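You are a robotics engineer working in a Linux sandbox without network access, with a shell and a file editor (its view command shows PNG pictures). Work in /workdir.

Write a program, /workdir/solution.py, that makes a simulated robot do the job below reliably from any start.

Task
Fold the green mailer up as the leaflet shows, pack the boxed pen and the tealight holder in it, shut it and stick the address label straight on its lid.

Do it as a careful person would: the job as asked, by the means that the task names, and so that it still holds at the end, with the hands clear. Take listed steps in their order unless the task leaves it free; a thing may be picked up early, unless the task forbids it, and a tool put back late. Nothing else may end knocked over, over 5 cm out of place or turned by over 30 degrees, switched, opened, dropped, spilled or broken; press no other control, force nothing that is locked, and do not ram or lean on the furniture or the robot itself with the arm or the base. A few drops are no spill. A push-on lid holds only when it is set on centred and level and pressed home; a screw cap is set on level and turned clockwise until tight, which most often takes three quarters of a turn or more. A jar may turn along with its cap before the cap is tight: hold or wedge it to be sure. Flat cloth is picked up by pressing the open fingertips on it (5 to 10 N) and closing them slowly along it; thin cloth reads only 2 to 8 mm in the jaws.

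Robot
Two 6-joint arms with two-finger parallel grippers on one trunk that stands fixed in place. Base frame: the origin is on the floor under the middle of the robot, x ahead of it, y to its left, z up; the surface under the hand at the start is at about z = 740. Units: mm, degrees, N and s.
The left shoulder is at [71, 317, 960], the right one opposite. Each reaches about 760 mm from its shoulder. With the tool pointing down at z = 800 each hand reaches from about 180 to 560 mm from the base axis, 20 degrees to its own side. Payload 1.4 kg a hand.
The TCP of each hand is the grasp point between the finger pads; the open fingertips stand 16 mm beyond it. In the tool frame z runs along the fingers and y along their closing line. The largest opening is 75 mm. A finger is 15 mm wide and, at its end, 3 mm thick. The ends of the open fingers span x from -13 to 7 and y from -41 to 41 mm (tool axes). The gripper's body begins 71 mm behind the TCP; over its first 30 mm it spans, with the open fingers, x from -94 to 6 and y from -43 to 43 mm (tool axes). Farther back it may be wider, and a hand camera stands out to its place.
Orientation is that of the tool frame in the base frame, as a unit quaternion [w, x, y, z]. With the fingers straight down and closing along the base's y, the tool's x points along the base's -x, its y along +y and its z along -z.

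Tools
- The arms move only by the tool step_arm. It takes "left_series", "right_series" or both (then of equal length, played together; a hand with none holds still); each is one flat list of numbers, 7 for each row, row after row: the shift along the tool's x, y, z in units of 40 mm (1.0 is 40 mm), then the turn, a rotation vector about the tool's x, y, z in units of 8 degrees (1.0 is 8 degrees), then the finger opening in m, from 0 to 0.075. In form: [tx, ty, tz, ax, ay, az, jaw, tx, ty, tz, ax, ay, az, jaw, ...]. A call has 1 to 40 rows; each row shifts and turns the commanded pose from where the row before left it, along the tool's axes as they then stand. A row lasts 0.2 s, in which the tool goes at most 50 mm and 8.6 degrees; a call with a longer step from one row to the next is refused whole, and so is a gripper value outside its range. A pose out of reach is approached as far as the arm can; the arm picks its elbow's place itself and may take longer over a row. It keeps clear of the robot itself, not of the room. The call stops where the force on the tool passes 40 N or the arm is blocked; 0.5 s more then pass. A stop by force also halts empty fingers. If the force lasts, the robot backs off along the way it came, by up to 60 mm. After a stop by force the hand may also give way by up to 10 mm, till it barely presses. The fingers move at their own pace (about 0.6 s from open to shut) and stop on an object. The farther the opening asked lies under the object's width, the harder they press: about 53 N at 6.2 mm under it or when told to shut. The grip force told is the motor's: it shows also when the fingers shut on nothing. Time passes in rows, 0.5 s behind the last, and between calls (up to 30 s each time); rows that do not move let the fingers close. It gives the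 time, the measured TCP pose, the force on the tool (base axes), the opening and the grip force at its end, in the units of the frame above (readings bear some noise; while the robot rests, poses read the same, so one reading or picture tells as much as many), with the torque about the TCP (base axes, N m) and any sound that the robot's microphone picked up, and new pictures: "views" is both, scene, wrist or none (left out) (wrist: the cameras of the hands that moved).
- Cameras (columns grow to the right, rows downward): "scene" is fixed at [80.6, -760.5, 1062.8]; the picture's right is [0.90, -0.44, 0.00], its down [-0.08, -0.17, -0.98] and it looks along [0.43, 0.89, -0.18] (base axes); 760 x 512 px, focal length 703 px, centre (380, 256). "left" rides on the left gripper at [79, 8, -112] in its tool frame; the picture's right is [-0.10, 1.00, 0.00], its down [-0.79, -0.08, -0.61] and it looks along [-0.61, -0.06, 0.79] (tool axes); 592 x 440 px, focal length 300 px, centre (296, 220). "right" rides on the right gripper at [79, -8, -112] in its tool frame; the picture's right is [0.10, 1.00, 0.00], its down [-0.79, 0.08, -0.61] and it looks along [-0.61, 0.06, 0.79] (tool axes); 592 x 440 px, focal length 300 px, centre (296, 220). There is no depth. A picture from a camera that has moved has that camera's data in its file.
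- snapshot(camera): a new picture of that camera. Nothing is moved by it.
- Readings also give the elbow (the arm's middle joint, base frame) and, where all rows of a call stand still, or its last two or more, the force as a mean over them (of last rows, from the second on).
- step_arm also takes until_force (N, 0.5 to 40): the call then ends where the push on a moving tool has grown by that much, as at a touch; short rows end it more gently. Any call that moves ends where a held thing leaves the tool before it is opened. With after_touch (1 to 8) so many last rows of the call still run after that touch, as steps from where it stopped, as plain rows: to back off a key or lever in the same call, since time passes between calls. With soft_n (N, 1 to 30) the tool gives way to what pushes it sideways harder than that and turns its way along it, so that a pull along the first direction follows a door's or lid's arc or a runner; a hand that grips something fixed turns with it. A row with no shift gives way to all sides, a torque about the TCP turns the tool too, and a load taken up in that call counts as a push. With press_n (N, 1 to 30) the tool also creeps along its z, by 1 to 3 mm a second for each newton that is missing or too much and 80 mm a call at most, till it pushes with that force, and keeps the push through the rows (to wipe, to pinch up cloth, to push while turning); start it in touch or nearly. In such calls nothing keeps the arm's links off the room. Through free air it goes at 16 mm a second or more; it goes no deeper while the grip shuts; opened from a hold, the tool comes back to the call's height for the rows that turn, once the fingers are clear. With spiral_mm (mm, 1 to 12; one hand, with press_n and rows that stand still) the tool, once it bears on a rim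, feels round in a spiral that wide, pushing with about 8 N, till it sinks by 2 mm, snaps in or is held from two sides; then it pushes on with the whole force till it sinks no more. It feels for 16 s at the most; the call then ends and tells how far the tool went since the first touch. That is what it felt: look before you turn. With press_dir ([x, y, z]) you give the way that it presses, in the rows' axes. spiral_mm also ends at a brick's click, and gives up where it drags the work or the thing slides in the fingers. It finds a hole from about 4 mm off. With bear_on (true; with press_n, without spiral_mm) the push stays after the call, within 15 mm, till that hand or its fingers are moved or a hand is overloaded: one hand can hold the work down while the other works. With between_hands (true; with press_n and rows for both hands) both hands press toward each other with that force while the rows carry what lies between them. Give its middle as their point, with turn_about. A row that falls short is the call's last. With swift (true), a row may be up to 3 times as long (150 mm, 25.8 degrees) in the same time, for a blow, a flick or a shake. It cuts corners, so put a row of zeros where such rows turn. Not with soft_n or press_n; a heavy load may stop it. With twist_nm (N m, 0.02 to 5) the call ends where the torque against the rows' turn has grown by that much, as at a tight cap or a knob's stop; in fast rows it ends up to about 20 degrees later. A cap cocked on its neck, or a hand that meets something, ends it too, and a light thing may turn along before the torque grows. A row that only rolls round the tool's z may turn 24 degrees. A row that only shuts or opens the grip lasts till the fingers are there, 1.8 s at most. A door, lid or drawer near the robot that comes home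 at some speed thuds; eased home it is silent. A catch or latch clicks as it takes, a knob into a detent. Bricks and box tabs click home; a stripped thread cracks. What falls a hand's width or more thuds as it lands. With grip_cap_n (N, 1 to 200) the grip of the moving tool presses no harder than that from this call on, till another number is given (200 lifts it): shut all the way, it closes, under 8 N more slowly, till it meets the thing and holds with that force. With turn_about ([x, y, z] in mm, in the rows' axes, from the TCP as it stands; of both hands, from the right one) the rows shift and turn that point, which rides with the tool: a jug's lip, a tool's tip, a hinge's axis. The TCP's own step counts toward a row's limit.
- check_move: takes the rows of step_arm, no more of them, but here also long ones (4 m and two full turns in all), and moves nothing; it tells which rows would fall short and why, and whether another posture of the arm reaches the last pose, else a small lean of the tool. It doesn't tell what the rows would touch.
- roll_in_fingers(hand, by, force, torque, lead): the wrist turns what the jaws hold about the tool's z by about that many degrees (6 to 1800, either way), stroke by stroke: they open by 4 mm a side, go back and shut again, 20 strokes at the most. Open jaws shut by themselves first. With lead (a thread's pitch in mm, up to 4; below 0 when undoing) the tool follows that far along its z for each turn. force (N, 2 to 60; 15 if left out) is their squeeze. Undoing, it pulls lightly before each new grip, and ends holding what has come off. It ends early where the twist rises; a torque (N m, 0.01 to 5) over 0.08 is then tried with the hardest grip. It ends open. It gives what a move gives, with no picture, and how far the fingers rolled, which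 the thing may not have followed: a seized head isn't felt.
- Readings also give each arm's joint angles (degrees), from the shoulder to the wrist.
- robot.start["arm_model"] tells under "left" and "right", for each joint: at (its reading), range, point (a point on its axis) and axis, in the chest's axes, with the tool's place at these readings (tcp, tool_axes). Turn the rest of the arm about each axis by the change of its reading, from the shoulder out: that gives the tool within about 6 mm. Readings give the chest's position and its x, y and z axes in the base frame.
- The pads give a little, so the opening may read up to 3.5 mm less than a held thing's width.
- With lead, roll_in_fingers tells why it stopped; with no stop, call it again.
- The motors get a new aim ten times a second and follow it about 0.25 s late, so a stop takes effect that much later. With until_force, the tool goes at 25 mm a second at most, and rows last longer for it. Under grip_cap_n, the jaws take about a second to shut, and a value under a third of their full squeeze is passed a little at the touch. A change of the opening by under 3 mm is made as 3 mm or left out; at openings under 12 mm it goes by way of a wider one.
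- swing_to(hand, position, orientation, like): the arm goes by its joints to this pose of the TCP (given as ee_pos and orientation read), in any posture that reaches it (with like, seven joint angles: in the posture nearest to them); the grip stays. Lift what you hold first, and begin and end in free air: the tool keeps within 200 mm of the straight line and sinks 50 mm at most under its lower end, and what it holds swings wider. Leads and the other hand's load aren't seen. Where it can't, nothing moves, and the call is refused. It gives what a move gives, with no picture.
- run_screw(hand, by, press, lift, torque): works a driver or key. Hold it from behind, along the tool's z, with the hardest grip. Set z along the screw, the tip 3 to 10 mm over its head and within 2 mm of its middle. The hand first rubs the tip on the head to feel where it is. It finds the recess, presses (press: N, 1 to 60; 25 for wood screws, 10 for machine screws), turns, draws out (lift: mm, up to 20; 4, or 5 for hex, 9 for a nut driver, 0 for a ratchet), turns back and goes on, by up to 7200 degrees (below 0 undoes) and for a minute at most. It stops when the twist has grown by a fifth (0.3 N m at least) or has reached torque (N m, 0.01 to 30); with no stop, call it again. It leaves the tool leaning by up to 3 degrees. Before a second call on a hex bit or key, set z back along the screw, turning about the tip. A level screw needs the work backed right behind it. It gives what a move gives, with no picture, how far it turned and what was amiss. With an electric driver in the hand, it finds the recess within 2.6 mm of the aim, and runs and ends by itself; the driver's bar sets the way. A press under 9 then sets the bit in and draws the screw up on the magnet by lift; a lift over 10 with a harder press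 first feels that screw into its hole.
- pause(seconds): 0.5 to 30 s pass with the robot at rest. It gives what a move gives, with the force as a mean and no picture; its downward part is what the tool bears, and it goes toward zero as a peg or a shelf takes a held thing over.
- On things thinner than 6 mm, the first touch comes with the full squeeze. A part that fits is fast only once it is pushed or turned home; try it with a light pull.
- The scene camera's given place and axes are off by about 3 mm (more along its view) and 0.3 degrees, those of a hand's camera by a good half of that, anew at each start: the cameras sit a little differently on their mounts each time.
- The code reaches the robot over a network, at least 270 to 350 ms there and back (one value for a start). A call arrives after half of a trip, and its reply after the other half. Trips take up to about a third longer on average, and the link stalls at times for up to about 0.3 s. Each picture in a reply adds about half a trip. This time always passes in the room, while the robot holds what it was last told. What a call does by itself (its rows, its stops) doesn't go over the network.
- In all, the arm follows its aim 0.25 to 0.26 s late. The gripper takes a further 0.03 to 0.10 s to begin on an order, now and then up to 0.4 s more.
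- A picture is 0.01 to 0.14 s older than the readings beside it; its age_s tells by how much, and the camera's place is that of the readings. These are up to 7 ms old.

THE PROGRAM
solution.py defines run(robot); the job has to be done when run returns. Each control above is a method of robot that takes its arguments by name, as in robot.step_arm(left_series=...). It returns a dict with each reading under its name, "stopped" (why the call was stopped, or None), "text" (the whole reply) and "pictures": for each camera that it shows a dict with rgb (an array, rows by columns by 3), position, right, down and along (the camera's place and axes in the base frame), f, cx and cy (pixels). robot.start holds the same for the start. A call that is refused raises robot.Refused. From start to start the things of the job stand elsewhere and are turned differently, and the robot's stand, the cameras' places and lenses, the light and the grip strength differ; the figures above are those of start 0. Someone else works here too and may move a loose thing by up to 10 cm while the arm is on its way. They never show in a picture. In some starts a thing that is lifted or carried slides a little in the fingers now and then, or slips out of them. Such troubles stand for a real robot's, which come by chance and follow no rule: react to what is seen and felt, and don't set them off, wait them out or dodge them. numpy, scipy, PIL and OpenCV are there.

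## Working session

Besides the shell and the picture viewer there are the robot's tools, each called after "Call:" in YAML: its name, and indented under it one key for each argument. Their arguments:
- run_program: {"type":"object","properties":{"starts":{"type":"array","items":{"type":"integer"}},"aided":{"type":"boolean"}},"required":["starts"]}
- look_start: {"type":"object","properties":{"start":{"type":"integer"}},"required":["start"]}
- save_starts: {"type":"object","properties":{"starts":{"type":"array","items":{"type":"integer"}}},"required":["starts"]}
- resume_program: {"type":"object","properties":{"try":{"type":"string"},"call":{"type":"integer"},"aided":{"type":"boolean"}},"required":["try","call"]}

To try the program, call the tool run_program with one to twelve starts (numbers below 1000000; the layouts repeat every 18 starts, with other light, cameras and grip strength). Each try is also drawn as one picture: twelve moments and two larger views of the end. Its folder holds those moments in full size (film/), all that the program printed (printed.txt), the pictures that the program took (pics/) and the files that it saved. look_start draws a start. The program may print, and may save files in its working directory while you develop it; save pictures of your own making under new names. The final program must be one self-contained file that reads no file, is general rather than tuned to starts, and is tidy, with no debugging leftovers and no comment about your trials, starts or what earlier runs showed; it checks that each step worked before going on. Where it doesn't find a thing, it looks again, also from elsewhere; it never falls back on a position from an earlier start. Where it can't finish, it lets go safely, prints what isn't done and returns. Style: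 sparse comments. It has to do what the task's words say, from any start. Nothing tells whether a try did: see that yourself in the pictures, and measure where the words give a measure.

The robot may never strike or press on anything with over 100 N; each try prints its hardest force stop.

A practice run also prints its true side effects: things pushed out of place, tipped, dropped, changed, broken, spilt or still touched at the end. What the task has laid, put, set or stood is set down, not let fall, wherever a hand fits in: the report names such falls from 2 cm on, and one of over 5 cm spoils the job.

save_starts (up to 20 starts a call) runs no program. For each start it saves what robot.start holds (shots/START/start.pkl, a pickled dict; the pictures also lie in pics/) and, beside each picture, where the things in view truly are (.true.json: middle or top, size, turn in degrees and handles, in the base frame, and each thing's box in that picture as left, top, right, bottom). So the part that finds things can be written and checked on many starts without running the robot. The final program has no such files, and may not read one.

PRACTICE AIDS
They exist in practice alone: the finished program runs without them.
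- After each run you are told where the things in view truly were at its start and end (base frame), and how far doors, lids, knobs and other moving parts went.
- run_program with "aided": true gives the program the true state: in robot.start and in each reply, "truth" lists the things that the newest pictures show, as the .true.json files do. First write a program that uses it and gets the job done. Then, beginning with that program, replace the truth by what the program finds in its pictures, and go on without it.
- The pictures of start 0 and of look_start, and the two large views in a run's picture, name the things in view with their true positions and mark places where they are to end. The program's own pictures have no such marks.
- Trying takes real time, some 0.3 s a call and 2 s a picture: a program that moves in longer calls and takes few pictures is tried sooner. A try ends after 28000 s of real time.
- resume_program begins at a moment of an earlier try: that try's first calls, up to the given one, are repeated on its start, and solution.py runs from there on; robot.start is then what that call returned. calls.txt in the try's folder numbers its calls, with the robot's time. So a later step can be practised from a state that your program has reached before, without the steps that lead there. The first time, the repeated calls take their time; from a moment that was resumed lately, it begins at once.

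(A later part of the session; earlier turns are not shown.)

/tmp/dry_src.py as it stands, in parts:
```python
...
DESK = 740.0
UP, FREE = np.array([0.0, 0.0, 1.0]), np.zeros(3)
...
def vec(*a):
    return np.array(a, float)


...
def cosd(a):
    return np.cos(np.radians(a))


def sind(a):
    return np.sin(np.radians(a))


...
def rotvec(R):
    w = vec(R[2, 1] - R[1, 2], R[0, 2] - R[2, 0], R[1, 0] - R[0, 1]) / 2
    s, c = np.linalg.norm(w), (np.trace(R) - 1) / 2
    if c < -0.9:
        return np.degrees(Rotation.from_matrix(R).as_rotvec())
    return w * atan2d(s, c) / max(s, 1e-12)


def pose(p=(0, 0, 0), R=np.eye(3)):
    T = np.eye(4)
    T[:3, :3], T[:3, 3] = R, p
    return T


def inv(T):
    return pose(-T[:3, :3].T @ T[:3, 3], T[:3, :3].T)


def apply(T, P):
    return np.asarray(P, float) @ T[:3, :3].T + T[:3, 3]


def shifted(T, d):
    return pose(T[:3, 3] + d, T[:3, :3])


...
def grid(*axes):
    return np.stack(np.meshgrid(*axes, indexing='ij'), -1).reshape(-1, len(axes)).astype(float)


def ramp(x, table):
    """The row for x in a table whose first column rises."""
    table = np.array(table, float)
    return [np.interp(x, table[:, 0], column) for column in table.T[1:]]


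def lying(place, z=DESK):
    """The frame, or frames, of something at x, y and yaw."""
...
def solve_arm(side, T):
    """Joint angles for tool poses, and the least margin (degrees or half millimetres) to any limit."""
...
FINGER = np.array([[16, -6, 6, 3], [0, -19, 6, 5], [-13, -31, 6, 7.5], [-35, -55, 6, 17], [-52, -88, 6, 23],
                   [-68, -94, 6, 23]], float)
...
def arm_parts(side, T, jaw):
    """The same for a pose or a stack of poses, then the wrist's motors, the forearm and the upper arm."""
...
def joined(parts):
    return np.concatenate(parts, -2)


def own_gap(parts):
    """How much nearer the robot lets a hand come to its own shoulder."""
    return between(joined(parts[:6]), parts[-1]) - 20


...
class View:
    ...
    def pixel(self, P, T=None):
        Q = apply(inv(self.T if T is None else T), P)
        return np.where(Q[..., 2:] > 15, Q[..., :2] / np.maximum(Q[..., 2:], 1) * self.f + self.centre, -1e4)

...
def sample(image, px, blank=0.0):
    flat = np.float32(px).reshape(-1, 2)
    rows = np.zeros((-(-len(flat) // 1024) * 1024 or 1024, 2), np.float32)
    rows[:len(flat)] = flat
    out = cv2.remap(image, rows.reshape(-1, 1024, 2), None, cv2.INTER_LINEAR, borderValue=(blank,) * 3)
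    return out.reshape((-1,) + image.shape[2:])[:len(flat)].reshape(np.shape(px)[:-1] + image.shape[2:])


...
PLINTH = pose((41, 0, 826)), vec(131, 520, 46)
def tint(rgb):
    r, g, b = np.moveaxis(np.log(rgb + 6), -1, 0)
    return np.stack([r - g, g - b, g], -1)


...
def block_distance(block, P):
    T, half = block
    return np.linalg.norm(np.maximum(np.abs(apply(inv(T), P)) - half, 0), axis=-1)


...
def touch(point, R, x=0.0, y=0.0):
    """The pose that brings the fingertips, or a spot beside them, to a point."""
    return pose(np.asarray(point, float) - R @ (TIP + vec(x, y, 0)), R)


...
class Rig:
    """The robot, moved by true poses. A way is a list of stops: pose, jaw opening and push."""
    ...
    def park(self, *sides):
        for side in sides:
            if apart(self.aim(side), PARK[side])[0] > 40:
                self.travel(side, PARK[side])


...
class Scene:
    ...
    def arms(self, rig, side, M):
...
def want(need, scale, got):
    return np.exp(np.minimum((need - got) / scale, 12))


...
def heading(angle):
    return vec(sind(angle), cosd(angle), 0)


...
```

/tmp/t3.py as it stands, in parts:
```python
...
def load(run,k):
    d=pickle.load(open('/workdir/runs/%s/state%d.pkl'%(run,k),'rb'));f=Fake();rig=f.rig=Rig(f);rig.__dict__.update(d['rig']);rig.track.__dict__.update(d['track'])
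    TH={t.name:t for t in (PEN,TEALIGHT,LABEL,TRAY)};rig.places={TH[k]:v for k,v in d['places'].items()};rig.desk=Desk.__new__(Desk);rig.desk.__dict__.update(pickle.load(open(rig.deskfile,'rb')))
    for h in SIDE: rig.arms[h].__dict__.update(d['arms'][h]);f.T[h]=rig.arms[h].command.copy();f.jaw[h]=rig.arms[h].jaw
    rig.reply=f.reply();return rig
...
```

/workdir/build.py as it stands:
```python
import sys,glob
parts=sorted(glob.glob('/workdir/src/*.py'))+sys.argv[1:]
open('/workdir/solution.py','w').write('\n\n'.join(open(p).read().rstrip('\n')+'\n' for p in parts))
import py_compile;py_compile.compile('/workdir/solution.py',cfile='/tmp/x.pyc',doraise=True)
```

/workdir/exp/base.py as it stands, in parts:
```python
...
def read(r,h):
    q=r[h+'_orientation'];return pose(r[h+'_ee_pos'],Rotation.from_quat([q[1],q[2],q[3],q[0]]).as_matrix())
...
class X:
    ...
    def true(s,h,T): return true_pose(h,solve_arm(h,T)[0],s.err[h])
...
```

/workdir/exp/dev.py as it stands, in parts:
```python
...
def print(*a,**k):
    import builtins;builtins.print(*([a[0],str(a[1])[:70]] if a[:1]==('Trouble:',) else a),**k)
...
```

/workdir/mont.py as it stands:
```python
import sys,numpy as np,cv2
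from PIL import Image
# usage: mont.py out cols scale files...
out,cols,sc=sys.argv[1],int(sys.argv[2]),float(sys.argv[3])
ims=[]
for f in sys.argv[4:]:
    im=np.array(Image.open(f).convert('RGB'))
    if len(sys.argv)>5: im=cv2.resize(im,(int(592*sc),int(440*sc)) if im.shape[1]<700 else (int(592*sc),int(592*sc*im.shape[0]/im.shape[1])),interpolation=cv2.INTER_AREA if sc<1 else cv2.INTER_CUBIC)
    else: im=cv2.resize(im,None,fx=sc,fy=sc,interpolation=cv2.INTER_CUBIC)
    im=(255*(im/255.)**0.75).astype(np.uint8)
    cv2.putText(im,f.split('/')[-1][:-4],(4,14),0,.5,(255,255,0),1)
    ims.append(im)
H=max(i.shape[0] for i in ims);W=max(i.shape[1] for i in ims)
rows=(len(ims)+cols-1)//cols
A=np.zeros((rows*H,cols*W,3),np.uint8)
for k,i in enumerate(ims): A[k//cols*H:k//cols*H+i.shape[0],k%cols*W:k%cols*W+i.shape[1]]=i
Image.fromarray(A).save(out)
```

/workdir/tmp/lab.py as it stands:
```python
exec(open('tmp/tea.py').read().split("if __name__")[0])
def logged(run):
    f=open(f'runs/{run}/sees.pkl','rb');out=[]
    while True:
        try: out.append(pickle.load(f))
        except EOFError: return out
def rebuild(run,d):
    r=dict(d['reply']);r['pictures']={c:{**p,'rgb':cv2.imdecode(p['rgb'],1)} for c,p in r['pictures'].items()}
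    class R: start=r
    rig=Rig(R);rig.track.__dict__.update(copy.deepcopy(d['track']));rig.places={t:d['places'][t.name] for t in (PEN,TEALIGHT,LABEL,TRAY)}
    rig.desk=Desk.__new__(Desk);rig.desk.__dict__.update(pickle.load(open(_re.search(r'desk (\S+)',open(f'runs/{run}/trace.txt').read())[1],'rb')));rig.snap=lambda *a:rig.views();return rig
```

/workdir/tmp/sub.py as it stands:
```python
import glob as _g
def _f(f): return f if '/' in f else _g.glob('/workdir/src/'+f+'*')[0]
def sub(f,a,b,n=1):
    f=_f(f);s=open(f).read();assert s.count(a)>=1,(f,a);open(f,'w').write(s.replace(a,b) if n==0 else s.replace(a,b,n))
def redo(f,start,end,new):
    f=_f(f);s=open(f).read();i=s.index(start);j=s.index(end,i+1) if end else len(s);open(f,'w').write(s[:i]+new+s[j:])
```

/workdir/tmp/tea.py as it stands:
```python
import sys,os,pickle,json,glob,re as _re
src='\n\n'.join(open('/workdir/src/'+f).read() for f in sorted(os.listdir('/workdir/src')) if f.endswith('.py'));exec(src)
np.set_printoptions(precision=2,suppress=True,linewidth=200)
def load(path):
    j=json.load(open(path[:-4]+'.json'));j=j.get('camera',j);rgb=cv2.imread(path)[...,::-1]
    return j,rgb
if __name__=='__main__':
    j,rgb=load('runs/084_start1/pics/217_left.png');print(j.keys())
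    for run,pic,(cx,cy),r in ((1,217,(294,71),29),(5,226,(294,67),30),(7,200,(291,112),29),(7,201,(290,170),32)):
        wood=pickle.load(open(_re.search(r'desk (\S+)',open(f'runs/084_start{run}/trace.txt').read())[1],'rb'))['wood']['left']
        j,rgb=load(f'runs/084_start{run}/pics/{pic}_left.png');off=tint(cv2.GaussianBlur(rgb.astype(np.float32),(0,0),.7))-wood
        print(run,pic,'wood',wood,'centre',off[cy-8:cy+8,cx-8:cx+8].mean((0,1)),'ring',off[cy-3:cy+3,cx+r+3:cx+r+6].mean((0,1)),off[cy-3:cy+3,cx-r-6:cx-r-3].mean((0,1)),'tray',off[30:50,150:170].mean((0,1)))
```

```bash
cd /workdir && cat > /tmp/e.py <<'EOF'
exec(open('tmp/sub.py').read())
redo('30_','        self.rgb = cv2.GaussianBlur','    def pixel(','''        self.raw, self.clear = picture['rgb'], np.ones(picture['rgb'].shape[:2], np.float32)

    @property
    def rgb(self):
        return cv2.GaussianBlur(self.raw.astype(np.float32), (0, 0), 0.7)

    @functools.cached_property
    def hues(self):
        """Green over red, the same as a share, and green over blue as a share."""
        r, g, b = cv2.split(self.rgb)
        return g - r, (g - r) / (g + r + 20), (g - b) / (g + b + 20)

''')
EOF
grep -n "\.green\|\.yellow\|\.excess\|\.rgb" src/*.py sees.py tmp/lab.py | cut -c1-190
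cat > tmp/feed.py <<'EOF'
import sys,json,glob
sys.argv=['x'];exec(open('/workdir/dry.py').read().split("if __name__")[0])
def slanting2(angle,slope,cam):
    z,x=heading(angle)*cosd(slope)-UP*sind(slope),heading(angle+90*cam);return np.c_[x,np.cross(z,x),z]
for s in range(18):
    L=None
    for f in glob.glob('shots/%d/**/*.true.json'%s,recursive=True):
        d=json.load(open(f));d=d if isinstance(d,list) else d.get('things',d)
        for t in d:
            if t['name']=='address label': L=vec(*t['centre'][:2],t['yaw'])
    if L is None: print(s,'?');continue
    o=[]
    for cam in (1,-1):
        best=[]
        for a,sl in grid(np.arange(45,121,7.5),[40,45,50]):
            v=ramp(a,[(60,-30),(75,-34),(90,-44),(105,-52)])[0] if cam==1 else -31
            T=np.array([lying(L,DESK+75)@touch(vec(-13,v,3)+ah*heading(60)+z*UP,slanting2(a,sl,cam)) for ah,z in ((-30,35),(-27,0),(0,0),(10,90))])
            P=arm_parts('right',T,26);b=joined(P[:-1]);m=solve_arm('right',T)[1].min();pl=(block_distance(PLINTH,b[...,:3])-b[...,3]).min();og=own_gap(P).min()
            best.append((want(12,5,m)+want(12,5,pl)+want(10,5,og)+abs(a-75)/30+abs(sl-45)/10,a,sl,m,pl,og))
        o.append('c%.0f a%d s%d ik%d pl%d own%d'%min(best))
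    print(s,L,' | '.join(o))
EOF
python3 tmp/feed.py
```

```text
src/30_sight.py:12:        self.rgb = cv2.GaussianBlur(picture['rgb'].astype(np.float32), (0, 0), 0.7)
src/30_sight.py:13:        r, g, b = cv2.split(self.rgb)
src/30_sight.py:14:        self.excess = g - r
src/30_sight.py:15:        self.green, self.yellow = (g - r) / (g + r + 20), (g - b) / (g + b + 20)
src/30_sight.py:83:    P, along, light, x = np.array(P), np.array(along), view.rgb.mean(-1), np.zeros(6)
src/30_sight.py:151:        green, excess, clear = (sample(image, px) for image in (view.green, view.excess, view.screened))
src/30_sight.py:282:            card, wood = (view.green > 0.08) & (view.yellow > 0.03), (view.green < -0.05) & (view.yellow > 0.09)
src/34_desk.py:20:        found.setdefault(view.name, []).append(tint(sample(view.rgb, px))[sample(view.clear, px) > 0.99])
src/34_desk.py:61:        off = tint(view.rgb) - self.wood[view.name]
src/34_desk.py:68:        card = cv2.dilate(card, np.ones((9, 9))) & (view.green > -0.03)
src/36_things.py:47:        images = [np.float32(self.likeness(tint(view.rgb) - wood[view.name])) for view in views]
sees.py:24:    im=np.uint8(np.clip(v.rgb[...,::-1]*(0.6+0.4*v.screened[...,None])*1.25,0,255)).copy();E=Outline(v,panel_frames(rig.track.base,rig.track.x[ANGLES]));m,f=E.measure(np.full(len(
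0 [ 386. -282.  -76.] c0 a75 s45 ik36 pl46 own61 | c32 a120 s40 ik-4 pl87 own98
1 [ 275. -364. -118.] c1 a75 s45 ik13 pl33 own26 | c8 a105 s50 ik2 pl36 own49
2 [ 456. -284.  -97.] c1 a67 s45 ik18 pl128 own96 | c86 a97 s40 ik-10 pl166 own111
3 [ 360. -433. -111.] c0 a75 s45 ik27 pl77 own70 | c30 a112 s40 ik-4 pl117 own99
4 [ 301. -356.  -84.] c2 a105 s45 ik17 pl31 own19 | c28 a120 s40 ik-4 pl18 own44
5 [ 385. -324.  -63.] c0 a75 s45 ik29 pl39 own39 | c8 a52 s50 ik2 pl25 own19
6 [ 424. -467.  -68.] c0 a75 s45 ik29 pl69 own122 | c1 a67 s45 ik13 pl58 own81
7 [ 321. -441.  -96.] c0 a75 s45 ik34 pl31 own18 | c134 a120 s40 ik-12 pl58 own75
8 [ 224. -367.  -96.] c15 a120 s50 ik9 pl0 own12 | c119 a120 s40 ik1 pl-11 own0
9 [ 436. -338.  -69.] c0 a75 s45 ik43 pl80 own88 | c3 a45 s50 ik11 pl77 own72
10 [ 244. -358. -105.] c4 a97 s45 ik9 pl11 own16 | c12 a120 s50 ik2 pl5 own25
11 [ 280. -463.  -92.] c2 a120 s45 ik20 pl31 own24 | c949 a120 s40 ik-22 pl13 own38
12 [ 368. -435.  -89.] c0 a75 s45 ik38 pl46 own53 | c6 a45 s50 ik5 pl14 own31
13 [ 266. -524.  -70.] c3 a112 s45 ik18 pl11 own28 | c101 a45 s45 ik14 pl-11 own29
14 [ 373. -443.  -67.] c0 a75 s45 ik17 pl35 own70 | c3 a45 s50 ik9 pl17 own57
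15 [ 321. -381. -123.] c1 a60 s45 ik21 pl53 own44 | c14 a105 s50 ik0 pl87 own84
16 [ 341. -307.  -94.] c0 a75 s45 ik21 pl36 own46 | c15 a120 s50 ik0 pl67 own87
17 [ 409. -340.  -97.] c0 a75 s45 ik23 pl91 own83 | c35 a120 s50 ik-5 pl139 own112
```

```bash
cd /workdir && cat >> /tmp/e.py <<'EOF'
sub('30_','green, excess, clear = (sample(image, px) for image in (view.green, view.excess, view.screened))','excess, green, clear = (sample(image, px) for image in (*view.hues[:2], view.screened))')
sub('30_','            card, wood = (view.green > 0.08) & (view.yellow > 0.03), (view.green < -0.05) & (view.yellow > 0.09)','            _, green, yellow = view.hues\n            card, wood = (green > 0.08) & (yellow > 0.03), (green < -0.05) & (yellow > 0.09)')
sub('34_','''        off = tint(view.rgb) - self.wood[view.name]
''','''        tints = tint(view.rgb)
        off = tints - self.wood[view.name]
''')
sub('34_','(view.green > -0.03)','(tints[..., 0] < 0.065)')
sub('34_','''        return [cv2.morphologyEx(mask * view.clear, cv2.MORPH_OPEN, np.ones((5, 5))) for mask in (wood, wood | (card > 0))]''','''        return [cv2.morphologyEx(np.uint8(100 * mask * view.clear), cv2.MORPH_OPEN, np.ones((5, 5))) for mask in (wood, wood | (card > 0))]''')
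sub('34_','view.pixel(floor)) > 0.9 for','view.pixel(floor)) > 90 for')
sub('34_','view.pixel(P)) < 0.9)','view.pixel(P)) < 90)')
EOF
python3 /tmp/e.py; cat >> tmp/feed.py <<'EOF'
print()
def at2(L,a,sl,cam,ah,z):
    v=ramp(a,[(60,-30),(75,-34),(90,-44),(105,-52)])[0] if cam==1 else -31
    return lying(L,DESK+75)@touch((vec(-13,v,3)+ah*heading(60)+z*UP)*vec(-1,1,1),slanting2(-a,sl,-cam))
for s in range(18):
    for f in glob.glob('shots/%d/**/*.true.json'%s,recursive=True):
        d=json.load(open(f));d=d if isinstance(d,list) else d.get('things',d)
        for t in d:
            if t['name']=='address label': L=vec(*t['centre'][:2],t['yaw'])
    o=[]
    for cam in (1,-1):
        best=[]
        for a,sl in grid(np.arange(45,121,7.5),[40,45,50]):
            T=np.array([at2(L,a,sl,cam,ah,z) for ah,z in ((-30,35),(-27,0),(0,0),(10,90))])
            P=arm_parts('right',T,26);b=joined(P[:-1]);m=solve_arm('right',T)[1].min();pl=(block_distance(PLINTH,b[...,:3])-b[...,3]).min();og=own_gap(P).min()
            best.append((want(12,5,m)+want(12,5,pl)+want(10,5,og)+abs(a-75)/30+abs(sl-45)/10,a,sl,m,pl,og))
        o.append('c%.0f a%d s%d ik%d pl%d own%d'%min(best))
    print(s,L,' | '.join(o))
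EOF
python3 tmp/feed.py | tail -18
```

```text
0 [ 386. -282.  -76.] c0 a67 s45 ik20 pl70 own80 | c29 a97 s40 ik-4 pl109 own99
1 [ 275. -364. -118.] c4 a112 s50 ik11 pl12 own41 | c112 a120 s40 ik0 pl-11 own40
2 [ 456. -284.  -97.] c0 a75 s45 ik34 pl104 own110 | c109 a120 s45 ik-11 pl164 own116
3 [ 360. -433. -111.] c0 a75 s45 ik21 pl19 own78 | c29 a112 s45 ik-4 pl39 own102
4 [ 301. -356.  -84.] c1 a60 s45 ik18 pl19 own40 | c11 a97 s50 ik1 pl12 own67
5 [ 385. -324.  -63.] c1 a45 s45 ik20 pl69 own83 | c31 a75 s40 ik-5 pl109 own100
6 [ 424. -467.  -68.] c16 a45 s50 ik-1 pl108 own77 | c102 a67 s50 ik-11 pl135 own111
7 [ 321. -441.  -96.] c1 a52 s45 ik22 pl19 own65 | c17 a97 s50 ik-1 pl15 own96
8 [ 224. -367.  -96.] c20 a112 s50 ik2 pl0 own36 | c108 a97 s50 ik2 pl-11 own14
9 [ 436. -338.  -69.] c1 a45 s45 ik24 pl105 own103 | c55 a90 s50 ik-7 pl160 own115
10 [ 244. -358. -105.] c16 a112 s50 ik5 pl0 own40 | c108 a112 s50 ik2 pl-11 own23
11 [ 280. -463.  -92.] c2 a52 s50 ik14 pl24 own68 | c23 a82 s50 ik0 pl0 own85
12 [ 368. -435.  -89.] c1 a52 s45 ik20 pl27 own87 | c34 a82 s40 ik-5 pl50 own104
13 [ 266. -524.  -70.] c31 a45 s50 ik-4 pl68 own103 | c29 a52 s50 ik-4 pl21 own105
14 [ 373. -443.  -67.] c5 a45 s50 ik5 pl61 own94 | c38 a67 s50 ik-6 pl83 own114
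15 [ 321. -381. -123.] c1 a90 s45 ik25 pl19 own32 | c113 a120 s40 ik-4 pl-10 own69
16 [ 341. -307.  -94.] c0 a75 s45 ik26 pl20 own44 | c18 a120 s45 ik-2 pl57 own82
17 [ 409. -340.  -97.] c0 a75 s45 ik24 pl60 own88 | c31 a120 s50 ik-4 pl115 own112
```

```bash
cd /workdir && cat > tmp/feed2.py <<'EOF'
import sys,json,glob
sys.argv=['x'];exec(open('/workdir/dry.py').read().split("if __name__")[0])
LL={}
for s in range(18):
    for f in glob.glob('shots/%d/**/*.true.json'%s,recursive=True):
        d=json.load(open(f));d=d if isinstance(d,list) else d.get('things',d)
        for t in d:
            if t['name']=='address label': LL[s]=vec(*t['centre'][:2],t['yaw'])
FE=(pose((0,40,-37.5)),vec(60,59,37.5))
def dense(jaw):
    P=[]
    for z in np.arange(16,-30,-2.):
        back,front,thick=(np.interp(-z,-FINGER[:,0],FINGER[:,k]) for k in (1,2,3))
        P+=[(x,s*(jaw/2+t),z) for x in np.linspace(back,front,5) for s in(1,-1) for t in(0,thick)]
    return np.array(P)
def cand(m,cam,h,sl,phi,jaw=26):
    z,x=heading(h)*cosd(sl)-UP*sind(sl),heading(h+90)
    z,x=z*cosd(phi)+x*sind(phi),(x*cosd(phi)-z*sind(phi))*cam
    z,x=z*vec(m,1,1),x*vec(m,1,1);R=np.c_[x,np.cross(z,x),z]
    for v in range(-26,-60,-1):
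        T=touch((-13*m,v,3),R)
        if block_distance(FE,apply(T,dense(jaw))).min()>2.5: return T,v
    return T,v
if __name__=='__main__':
  C=[(k,*cand(*k)) for k in itertools.product((1,-1),(1,-1),(60,75,90),(35,45,55),(-45,-30,-15,0,15,30,45,60))]
  print([(k[2:],v) for k,T,v in C if k[:2]==(1,1) and k[3:]==(45,0)])
  for s in (1,4,7,8,10,11,13):
    print(s,LL[s])
    for m,cam in itertools.product((1,-1),(1,-1)):
        best=[]
        for k,T0,v in C:
            if k[:2]!=(m,cam): continue
            w=heading(75)*vec(m,1,1)
            T=np.array([lying(LL[s],DESK+75)@shifted(T0,ah*w+z*UP) for ah,z in ((-30,35),(-27,0),(0,0),(10,90))])
            P=arm_parts('right',T,26);b=joined(P[:-1]);ik=solve_arm('right',T)[1].min();pl=(block_distance(PLINTH,b[...,:3])-b[...,3]).min();og=own_gap(P).min()
            best.append((want(12,5,ik)+want(12,5,pl)+want(10,5,og)+want(-36,4,v)+abs(k[3]-45)/10+abs(k[4])/40,*k,v,ik,pl,og))
        if min(best)[0]<12: print('   c%.1f m%d cam%d h%d s%d phi%d v%d ik%d pl%d own%d'%min(best))
EOF
python3 tmp/feed2.py
```

```text
[((60, 45, 0), -26), ((75, 45, 0), -33), ((90, 45, 0), -40)]
1 [ 275. -364. -118.]
   c1.3 m1 cam1 h75 s45 phi0 v-33 ik13 pl34 own25
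   c10.3 m-1 cam1 h90 s55 phi15 v-44 ik12 pl14 own24
4 [ 301. -356.  -84.]
   c3.0 m1 cam1 h60 s55 phi15 v-30 ik31 pl51 own8
   c0.6 m-1 cam1 h60 s45 phi0 v-26 ik18 pl19 own40
7 [ 321. -441.  -96.]
   c0.2 m1 cam1 h60 s45 phi0 v-26 ik23 pl31 own27
   c0.7 m-1 cam1 h60 s45 phi0 v-26 ik16 pl19 own72
8 [ 224. -367.  -96.]
10 [ 244. -358. -105.]
   c6.1 m1 cam1 h90 s45 phi0 v-40 ik12 pl28 own5
11 [ 280. -463.  -92.]
   c1.6 m1 cam1 h60 s55 phi0 v-26 ik15 pl28 own29
   c1.9 m-1 cam1 h60 s55 phi0 v-26 ik13 pl36 own75
13 [ 266. -524.  -70.]
   c6.7 m1 cam1 h90 s55 phi0 v-35 ik14 pl4 own59
   c2.5 m-1 cam1 h60 s55 phi-30 v-26 ik14 pl32 own138
   c5.7 m-1 cam-1 h75 s55 phi-30 v-26 ik5 pl14 own121
```

```bash
cd /workdir && for s in 4 8; do grep -h "short" runs/093_start$s/trace.txt | head -4 | cut -c50-200; done; grep -h -E "label|grasp|in_hand" runs/093_start13/trace.txt | head -24 | cut -c1-170; ls shots/8/pics | head -4; python3 mont.py /tmp/m.png 2 0.7 shots/8/pics/*scene.png runs/093_start8/pics/$(ls runs/093_start8/pics | grep right.png | sed -n 9p)
```

```text
r as the arm can: row 19 (row 19: the arm would meet the robot's body; short by 9.0 mm and 3.0 degrees)
r as the arm can: row 1 (row 1: the arm would meet the robot's body; short by 12.0 mm and 4.0 degrees)
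r as the arm can: row 1 (row 1: the arm would meet the robot's body; short by 11.0 mm and 4.0 degrees)
r as the arm can: row 8 (row 8: the arm would meet the robot's body; short by 4.0 mm and 5.0 degrees)
r as the arm can: row 11 (row 11: the arm would meet the robot's body; short by 14.0 mm and 2.0 degrees)
r as the arm can: row 1 (row 1: the arm would meet the robot's body; short by 13.0 mm and 2.0 degrees)
r as the arm can: row 1 (row 1: the arm would meet the robot's body; short by 14.0 mm and 2.0 degrees)
r as the arm can: row 12 (row 12: the arm would meet the robot's body; short by 12.0 mm and 5.0 degrees)
264 take_label:2157 R e 1,0,0 F 1,1,0 g26 dM 8,-27,-45  lab(319,-448,75 y-25 t0)
265 take_label:2165 R e 1,0,0 F -1,0,2 g26 dM 8,-27,-45  lab(319,-448,75 y-25 t0)
269 take_label:2167 R e -2,0,0 F -2,2,2 g26 dM 8,-27,-45  lab(319,-448,77 y-25 t0)
270 take_label:2168 R e -2,0,2 F -2,2,1 g0 dM 8,-27,-45  lab(323,-449,82 y-25 t7)
271 take_label:2169 R e -2,-1,1 F 4,2,0 g0 dM 8,-27,-45  lab(330,-445,162 y-15 t47)
272 stick_label:2192 R e -1,0,0 F 1,0,0 g0 dM 8,-27,-45  lab(4,30,136 y39 t35)
274 stick_label:2195 R e 0,0,-1 F 0,-3,2 g0 dM 8,-26,-45  lab(4,29,125 y39 t36)
TROUBLE @275 the label is not in the hand stick_label:2197 in_hand:2351 in_hand:2182
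284 take_label:2157 R e 0,0,-1 F 1,1,1 g26 dM -5,2,0  lab(-138,-534,66 y-127 t89)
TROUBLE @284 the label was not found on its feeder stick_label:2190 take_label:2160
291 take_label:2157 R e 2,0,-1 F 0,0,0 g26 dM -5,2,0  lab(-137,-537,66 y-127 t87)
TROUBLE @291 the label was not found on its feeder stick_label:2190 take_label:2160
298 take_label:2157 R e 0,-1,0 F 0,0,0 g26 dM -5,2,0  lab(-136,-535,67 y-126 t88)
TROUBLE @298 the label was not found on its feeder stick_label:2190 take_label:2160
ERROR in stick on the label @300 Failed() 
000_left.json
000_left.png
000_left.true.json
000_right.json
```

View /tmp/m.png

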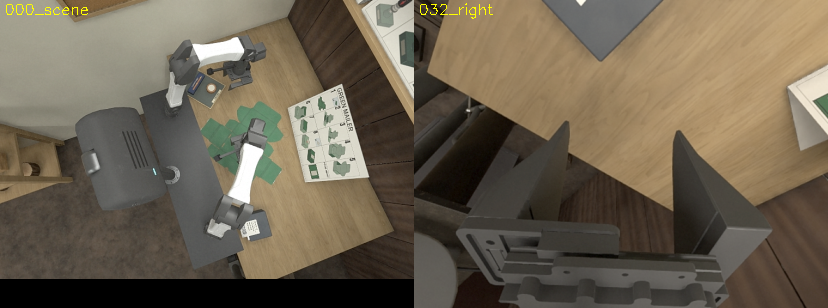

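```bash
cd /workdir && grep -h "MOVED" runs/08*/trace.txt runs/09*/trace.txt | awk '{print $3,$4,$5}' | sort | uniq | grep feeder | head -5; cat > exp/guard.py <<'EOF'
import pickle
FE=(pose((0,40,-37.5)),vec(60,59,37.5))
def dense(jaw):
    P=[]
    for z in np.arange(16,-30,-2.):
        back,front,thick=(np.interp(-z,-FINGER[:,0],FINGER[:,k]) for k in (1,2,3))
        P+=[(x,s*(jaw/2+t),z) for x in np.linspace(back,front,5) for s in(1,-1) for t in(0,thick)]
    return np.array(P)
def cand(m,cam,h,sl,phi,jaw=26):
    z,x=heading(h)*cosd(sl)-UP*sind(sl),heading(h+90)
    z,x=z*cosd(phi)+x*sind(phi),(x*cosd(phi)-z*sind(phi))*cam
    z,x=z*vec(m,1,1),x*vec(m,1,1);R=np.c_[x,np.cross(z,x),z];D=dense(jaw)
    for v in range(-26,-60,-1):
        T=touch((-13*m,v,3),R)
        if block_distance(FE,apply(T,D)).min()>2.5: return T,v
    return T,v
def run(robot):
    rig=Rig(robot);out=[];rig.park('left','right')
    def rows(Ts):
        A,o=rig.arms['right'].command,[]
        for B in Ts: S=inv(A)@B;o+=[float(x) for x in list(S[:3,3]/40)+list(rotvec(S[:3,:3])/8)]+[0.026];A=B
        return o
    C=[(k,*cand(*k)) for k in itertools.product((1,-1),(1,),(60,75,90,105),(35,45,55,62),(-15,0,15,30))]
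    for s,L in ((8,(224,-367,-96)),(10,(244,-358,-105)),(13,(266,-524,-70)),(4,(301,-356,-84))):
        for k,T0,v in C:
            w=heading(90)*vec(k[0],1,1)
            T=np.array([lying(L,DESK+75)@shifted(T0,ah*w+z*UP+vec(0,dv,0)) for ah,z,dv in ((-27,50,90),(-27,25,0),(-27,0,0),(0,0,0),(5,30,10),(5,60,60))])
            if v<-48 or solve_arm('right',T)[1].min()<3: continue
            r=robot.check_move(right_series=rows(T));out.append((s,k,v,T,r['text']))
    pickle.dump(out,open('guard.pkl','wb'))
EOF
python3 build.py exp/guard.py; grep -h -E "slide|plan|== " runs/093_start13/trace.txt | tail -28 | cut -c1-150
```

```text
label feeder 0,-7,0
label feeder 0,-9,0
label feeder 4,-20,0
   plan plan:1426 right 5.2 380,-86,-98 way 0
== shut the lid done: call 244 t 781
   plan plan:1426 right 14.9 347,40,5 way 0
246 slide:1386 L e 0,3,1 F -1,-2,1 g0 dM -5,2,0 
   see slide:1387 0.2s err [ 4.3 -2.4 -0.2] Lw=95/103
247 slide:1386 R e 0,-2,-1 F 0,2,0 g0 dM -4,2,0 
   see slide:1387 0.2s err [ 4.5 -1.7 -0.2] Lw=95/103
248 slide:1391 L e 1,0,-1 F 0,-1,1 g0 R e 0,-1,-1 F 1,0,1 g0 dM -5,2,0 
249 slide:1391 L e 0,3,3 F -1,0,-1 g0 R e -3,-4,1 F 5,-5,2 g0 dM -20,33,49 
250 slide:1391 L e 1,2,-1 F 0,0,-1 g0 R e 2,1,-1 F 0,-1,-2 g0 dM -20,33,49 
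   see slide:1394 0.3s err [ 4.8 -2.  -0.7] Lw=95/103
252 slide:1386 L e 1,0,0 F -3,-2,1 g0 dM -5,2,1 
   see slide:1387 0.2s err [ 4.4 -1.9 -0.5] Lw=95/103
253 slide:1386 R e 1,1,-1 F 0,-1,1 g0 dM -4,2,1 
   see slide:1387 0.2s err [ 3.4 -1.9 -0.5] Lw=95/103
254 slide:1391 L e 0,1,0 F 0,0,0 g0 R e 0,0,0 F 0,-1,1 g0 dM -3,2,1 
255 slide:1391 L e 2,-2,0 F 2,3,0 g0 R e -2,1,2 F 0,-6,0 g0 dM -3,2,1 
256 slide:1391 L e 0,1,0 F 0,0,-2 g0 R e 1,0,0 F 0,0,-1 g0 dM -3,2,1 
   see slide:1394 0.3s err [-3.2 13.2 21.9] Lw=95/103
258 slide:1386 L e 1,0,-1 F 1,0,0 g0 dM 3,-13,-22 
   see slide:1387 0.2s err [-3.4 13.2 21.5] Lw=95/103
259 slide:1386 R e -2,0,-2 F 0,0,0 g0 dM 3,-13,-21 
   see slide:1387 0.2s err [-3.8 13.  21.8] Lw=95/103
260 slide:1391 L e 0,-1,0 F 0,2,1 g0 R e -1,0,0 F 2,3,0 g0 dM 4,-13,-22 
261 slide:1391 L e 6,-1,2 F 2,3,-2 g0 R e -5,1,3 F -1,-6,0 g0 dM 4,-13,-22 
262 slide:1391 L e 1,0,0 F 0,-1,-2 g0 R e 0,-1,-1 F -2,-5,-2 g0 dM 4,-13,-22 
   see slide:1394 0.3s err [-8.2 26.8 45.1] Lw=95/103 L>-8,-1,0 R>5,-1,0
== turn the box done: call 263 t 849
```

Call:
run_program:
  starts: [8]
  aided: true

```text
start 8: the program ran to its end; ended at 98 s after 263 calls; force stops 0; side effects: none; picture: runs/094_start8/film.png
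truly, at the start (base frame, mm): green mailer middle [336.0, 7.0, 741.0], turned -57.0 degrees; boxed pen middle [238.0, 454.0, 758.0], turned 40.0 degrees; green mailer inside top [340.0, 9.0, 743.0], turned -57.0 degrees; tealight holder middle [310.0, 395.0, 759.0], turned 38.0 degrees; address label middle [224.0, -367.0, 815.0], turned -96.0 degrees; green mailer front wall middle [259.0, -45.0, 741.0], turned to 0.0 degrees (shut 90.0, open 0.0); green mailer left front ear middle [193.0, 57.0, 741.0], turned to -0.0 degrees (shut 90.0, open 0.0); order board middle [269.0, 414.0, 744.0], turned 38.0 degrees; green mailer left outer wall middle [263.0, 118.0, 741.0], turned to -0.0 degrees (shut 90.0, open 0.0); green mailer left lid wing middle [430.0, 203.0, 741.0], turned to 0.0 degrees (shut 90.0, open 0.0); green mailer right front ear middle [326.0, -145.0, 741.0], turned to -0.0 degrees (shut 90.0, open 0.0); green mailer back wall middle [415.0, 58.0, 741.0], turned to -0.0 degrees (shut 90.0, open 0.0); green mailer left back ear middle [347.0, 159.0, 741.0], turned to 0.0 degrees (shut 90.0, open 0.0); green mailer right outer wall middle [410.0, -104.0, 741.0], turned to -0.0 degrees (shut 90.0, open 0.0); green mailer left wall top middle [243.0, 149.0, 741.0], turned to 0.0 degrees (shut 90.0, open 0.0); green mailer left inner wall middle [222.0, 181.0, 741.0], turned to 0.0 degrees (shut 90.0, open 0.0)
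truly, at the end (base frame, mm): green mailer middle [336.0, 7.0, 741.0], turned -57.0 degrees; boxed pen middle [238.0, 454.0, 758.0], turned 40.0 degrees; green mailer inside top [340.0, 9.0, 743.0], turned -57.0 degrees; tealight holder middle [310.0, 395.0, 759.0], turned 38.0 degrees; address label middle [224.0, -367.0, 815.0], turned -96.0 degrees; label feeder middle [264.0, -371.0, 777.0], turned -96.0 degrees; order board middle [269.0, 414.0, 744.0], turned 38.0 degrees; green mailer left inner wall middle [222.0, 181.0, 741.0], turned to 0.0 degrees (shut 90.0, open 0.0); green mailer left back ear middle [347.0, 159.0, 741.0], turned to 0.0 degrees (shut 90.0, open 0.0); green mailer left lid wing middle [430.0, 203.0, 741.0], turned to 0.0 degrees (shut 90.0, open 0.0); green mailer left wall top middle [243.0, 149.0, 741.0], turned to 0.0 degrees (shut 90.0, open 0.0); green mailer right front ear middle [326.0, -145.0, 741.0], turned to -0.0 degrees (shut 90.0, open 0.0); green mailer left outer wall middle [263.0, 118.0, 741.0], turned to -0.0 degrees (shut 90.0, open 0.0); green mailer right inner wall middle [451.0, -167.0, 741.0], turned to 0.0 degrees (shut 90.0, open 0.0); green mailer right wall top middle [430.0, -136.0, 741.0], turned to 0.0 degrees (shut 90.0, open 0.0); green mailer right outer wall middle [410.0, -104.0, 741.0], turned to -0.0 degrees (shut 90.0, open 0.0)
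truly, parts that move: green mailer front wall turns from 90 (shut) to 0 (open) degrees: 0 at the start, 0 to 0 on the way, 0 at the end; green mailer left front ear turns from 90 (shut) to 0 (open) degrees: -0 at the start, -0 to -0 on the way, -0 at the end; green mailer left outer wall turns from 90 (shut) to 0 (open) degrees: -0 at the start, -0 to -0 on the way, -0 at the end; green mailer left lid wing turns from 90 (shut) to 0 (open) degrees: 0 at the start, 0 to 0 on the way, 0 at the end; green mailer right front ear turns from 90 (shut) to 0 (open) degrees: -0 at the start, -0 to -0 on the way, -0 at the end; green mailer back wall turns from 90 (shut) to 0 (open) degrees: -0 at the start, -0 to -0 on the way, -0 at the end; green mailer left back ear turns from 90 (shut) to 0 (open) degrees: 0 at the start, 0 to 0 on the way, 0 at the end; green mailer right outer wall turns from 90 (shut) to 0 (open) degrees: -0 at the start, -0 to -0 on the way, -0 at the end
```

```bash
cd /workdir && cat > /tmp/g.py <<'EOF'
import sys,re
sys.argv=['x'];exec(open('/workdir/dry.py').read().split("if __name__")[0])
D=pickle.load(open('runs/094_start8/guard.pkl','rb'))
for S in (8,10,13,4):
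    o=[];n=0
    for s,k,v,T,t in D:
        if s!=S: continue
        n+=1
        P=arm_parts('right',T[1:5],26);b=joined(P[:-1]);ik=solve_arm('right',T)[1].min();pl=(block_distance(PLINTH,b[...,:3])-b[...,3]).min();og=own_gap(P).min()
        if 'every' in t: o.append((-min(ik,pl+5,og+5),'m%d h%d s%d p%d v%d ik%d pl%d own%d'%(k[0],*k[2:],v,ik,pl,og)))
    print(S,n,len(o),' | '.join(x[1] for x in sorted(o)[:7]))
X=[]
for s,k,v,T,t in D:
    P=arm_parts('right',T,26);b=joined(P[:-1]);X.append(((block_distance(PLINTH,b[...,:3])-b[...,3]).min(),own_gap(P).min(),'every' in t,'body' in t))
X=np.array(X);X=X[(X[:,2]+X[:,3])>0]
for lo in range(-15,25,5):
    a=X[(X[:,0]>=lo)&(X[:,0]<lo+5)&(X[:,1]>25)];b=X[(X[:,1]>=lo)&(X[:,1]<lo+5)&(X[:,0]>14)];print(lo,'plinth',len(a),a[:,2].sum(),'own',len(b),b[:,2].sum())
EOF
python3 /tmp/g.py; sed -n '/def searched/,$p' src/30_sight.py; rm -f /tmp/m.png; python3 sees.py -p 93_13:256 | tail -3
```

```text
8 80 19 m-1 h105 s62 p0 v-37 ik15 pl2 own55 | m-1 h75 s62 p15 v-34 ik12 pl2 own35 | m-1 h90 s62 p0 v-33 ik20 pl1 own42 | m-1 h90 s62 p15 v-40 ik9 pl0 own55 | m-1 h105 s55 p0 v-40 ik10 pl0 own58 | m-1 h105 s62 p-15 v-34 ik24 pl0 own45 | m-1 h75 s62 p0 v-28 ik26 pl0 own15
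10 82 42 m1 h105 s62 p0 v-37 ik19 pl27 own20 | m-1 h105 s62 p0 v-37 ik18 pl19 own45 | m1 h105 s45 p-15 v-39 ik18 pl12 own19 | m1 h90 s45 p0 v-40 ik16 pl28 own15 | m1 h105 s55 p0 v-40 ik15 pl25 own30 | m-1 h105 s55 p0 v-40 ik13 pl16 own55 | m1 h90 s62 p15 v-40 ik12 pl27 own19
13 31 21 m1 h105 s62 p15 v-44 ik34 pl32 own67 | m1 h90 s62 p15 v-40 ik30 pl32 own79 | m1 h105 s62 p0 v-37 ik27 pl33 own65 | m1 h90 s55 p15 v-44 ik25 pl26 own63 | m1 h105 s55 p0 v-40 ik22 pl28 own52 | m1 h75 s62 p15 v-34 ik22 pl18 own86 | m1 h90 s62 p0 v-33 ik21 pl18 own81
4 68 67 m1 h60 s62 p15 v-28 ik31 pl64 own25 | m-1 h60 s62 p0 v-26 ik30 pl45 own46 | m-1 h60 s55 p0 v-26 ik28 pl36 own50 | m-1 h75 s62 p-15 v-26 ik39 pl22 own42 | m-1 h90 s62 p-15 v-29 ik29 pl22 own74 | m-1 h60 s45 p0 v-26 ik25 pl19 own58 | m1 h105 s62 p0 v-37 ik23 pl54 own28
-15 plinth 12 4.0 own 5 5.0
-10 plinth 11 8.0 own 4 4.0
-5 plinth 9 5.0 own 7 7.0
0 plinth 19 14.0 own 4 4.0
5 plinth 5 5.0 own 7 7.0
10 plinth 7 7.0 own 6 6.0
15 plinth 7 7.0 own 4 4.0
20 plinth 7 7.0 own 3 3.0
    def searched(self, views, shift, turn):
        """The filter with the mailer, folded as it is believed to be, sought far round its last place."""
        frames = panel_frames(np.eye(4), self.x[ANGLES])
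        inner, outer = (on_panels(frames, RIM[:, :3] + d * RIM[:, 3:6], RIM_PANEL) for d in (-9, 12))
        place, tests = self.place.copy(), []
        for view in views:
            view.T = self.camera(view)
            _, green, yellow = view.hues
            card, wood = (green > 0.08) & (yellow > 0.03), (green < -0.05) & (yellow > 0.09)
            free = np.isinf(card_hit(frames, apply(inv(self.M), view.T[:3, 3]), outer))
            tests.append((view, cv2.GaussianBlur((np.float32(card) - 0.7 * wood) * view.clear, (0, 0), 1.5),
                          np.vstack([inner[::5], outer[free][::3]]),
                          np.r_[np.ones(len(inner[::5])), -np.ones(len(outer[free][::3]))]))
        for reach, step, swing, notch in ((shift, 12, turn, 5), (12, 3, 6, 1.5)):
            offsets = np.c_[grid(*[np.arange(-reach, reach + 1, step)] * 2)]
            offsets, best = np.c_[offsets, np.zeros(len(offsets))], (-np.inf, place)
            for yaw in np.arange(-swing, swing + 0.1, notch):
                M = lying(place + vec(0, 0, yaw))
                score = sum(sample(image, view.pixel(apply(M, P) + offsets[:, None])) @ sign
                            for view, image, P, sign in tests)
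                if score.max() > best[0]:
                    best = score.max(), place + offsets[score.argmax()] + vec(0, 0, yaw)
            place = best[1]
        new = copy.deepcopy(self)
        new.P[PLACE, :] = new.P[:, PLACE] = 0
        new.x[PLACE] = place
        new.loosen(12, 4)
        return new
93_13 256 slide [-4. 12. 25.] -> [-3. 13. 22.] srl 0.87 
bad 1 of 1, 0.34s each
```

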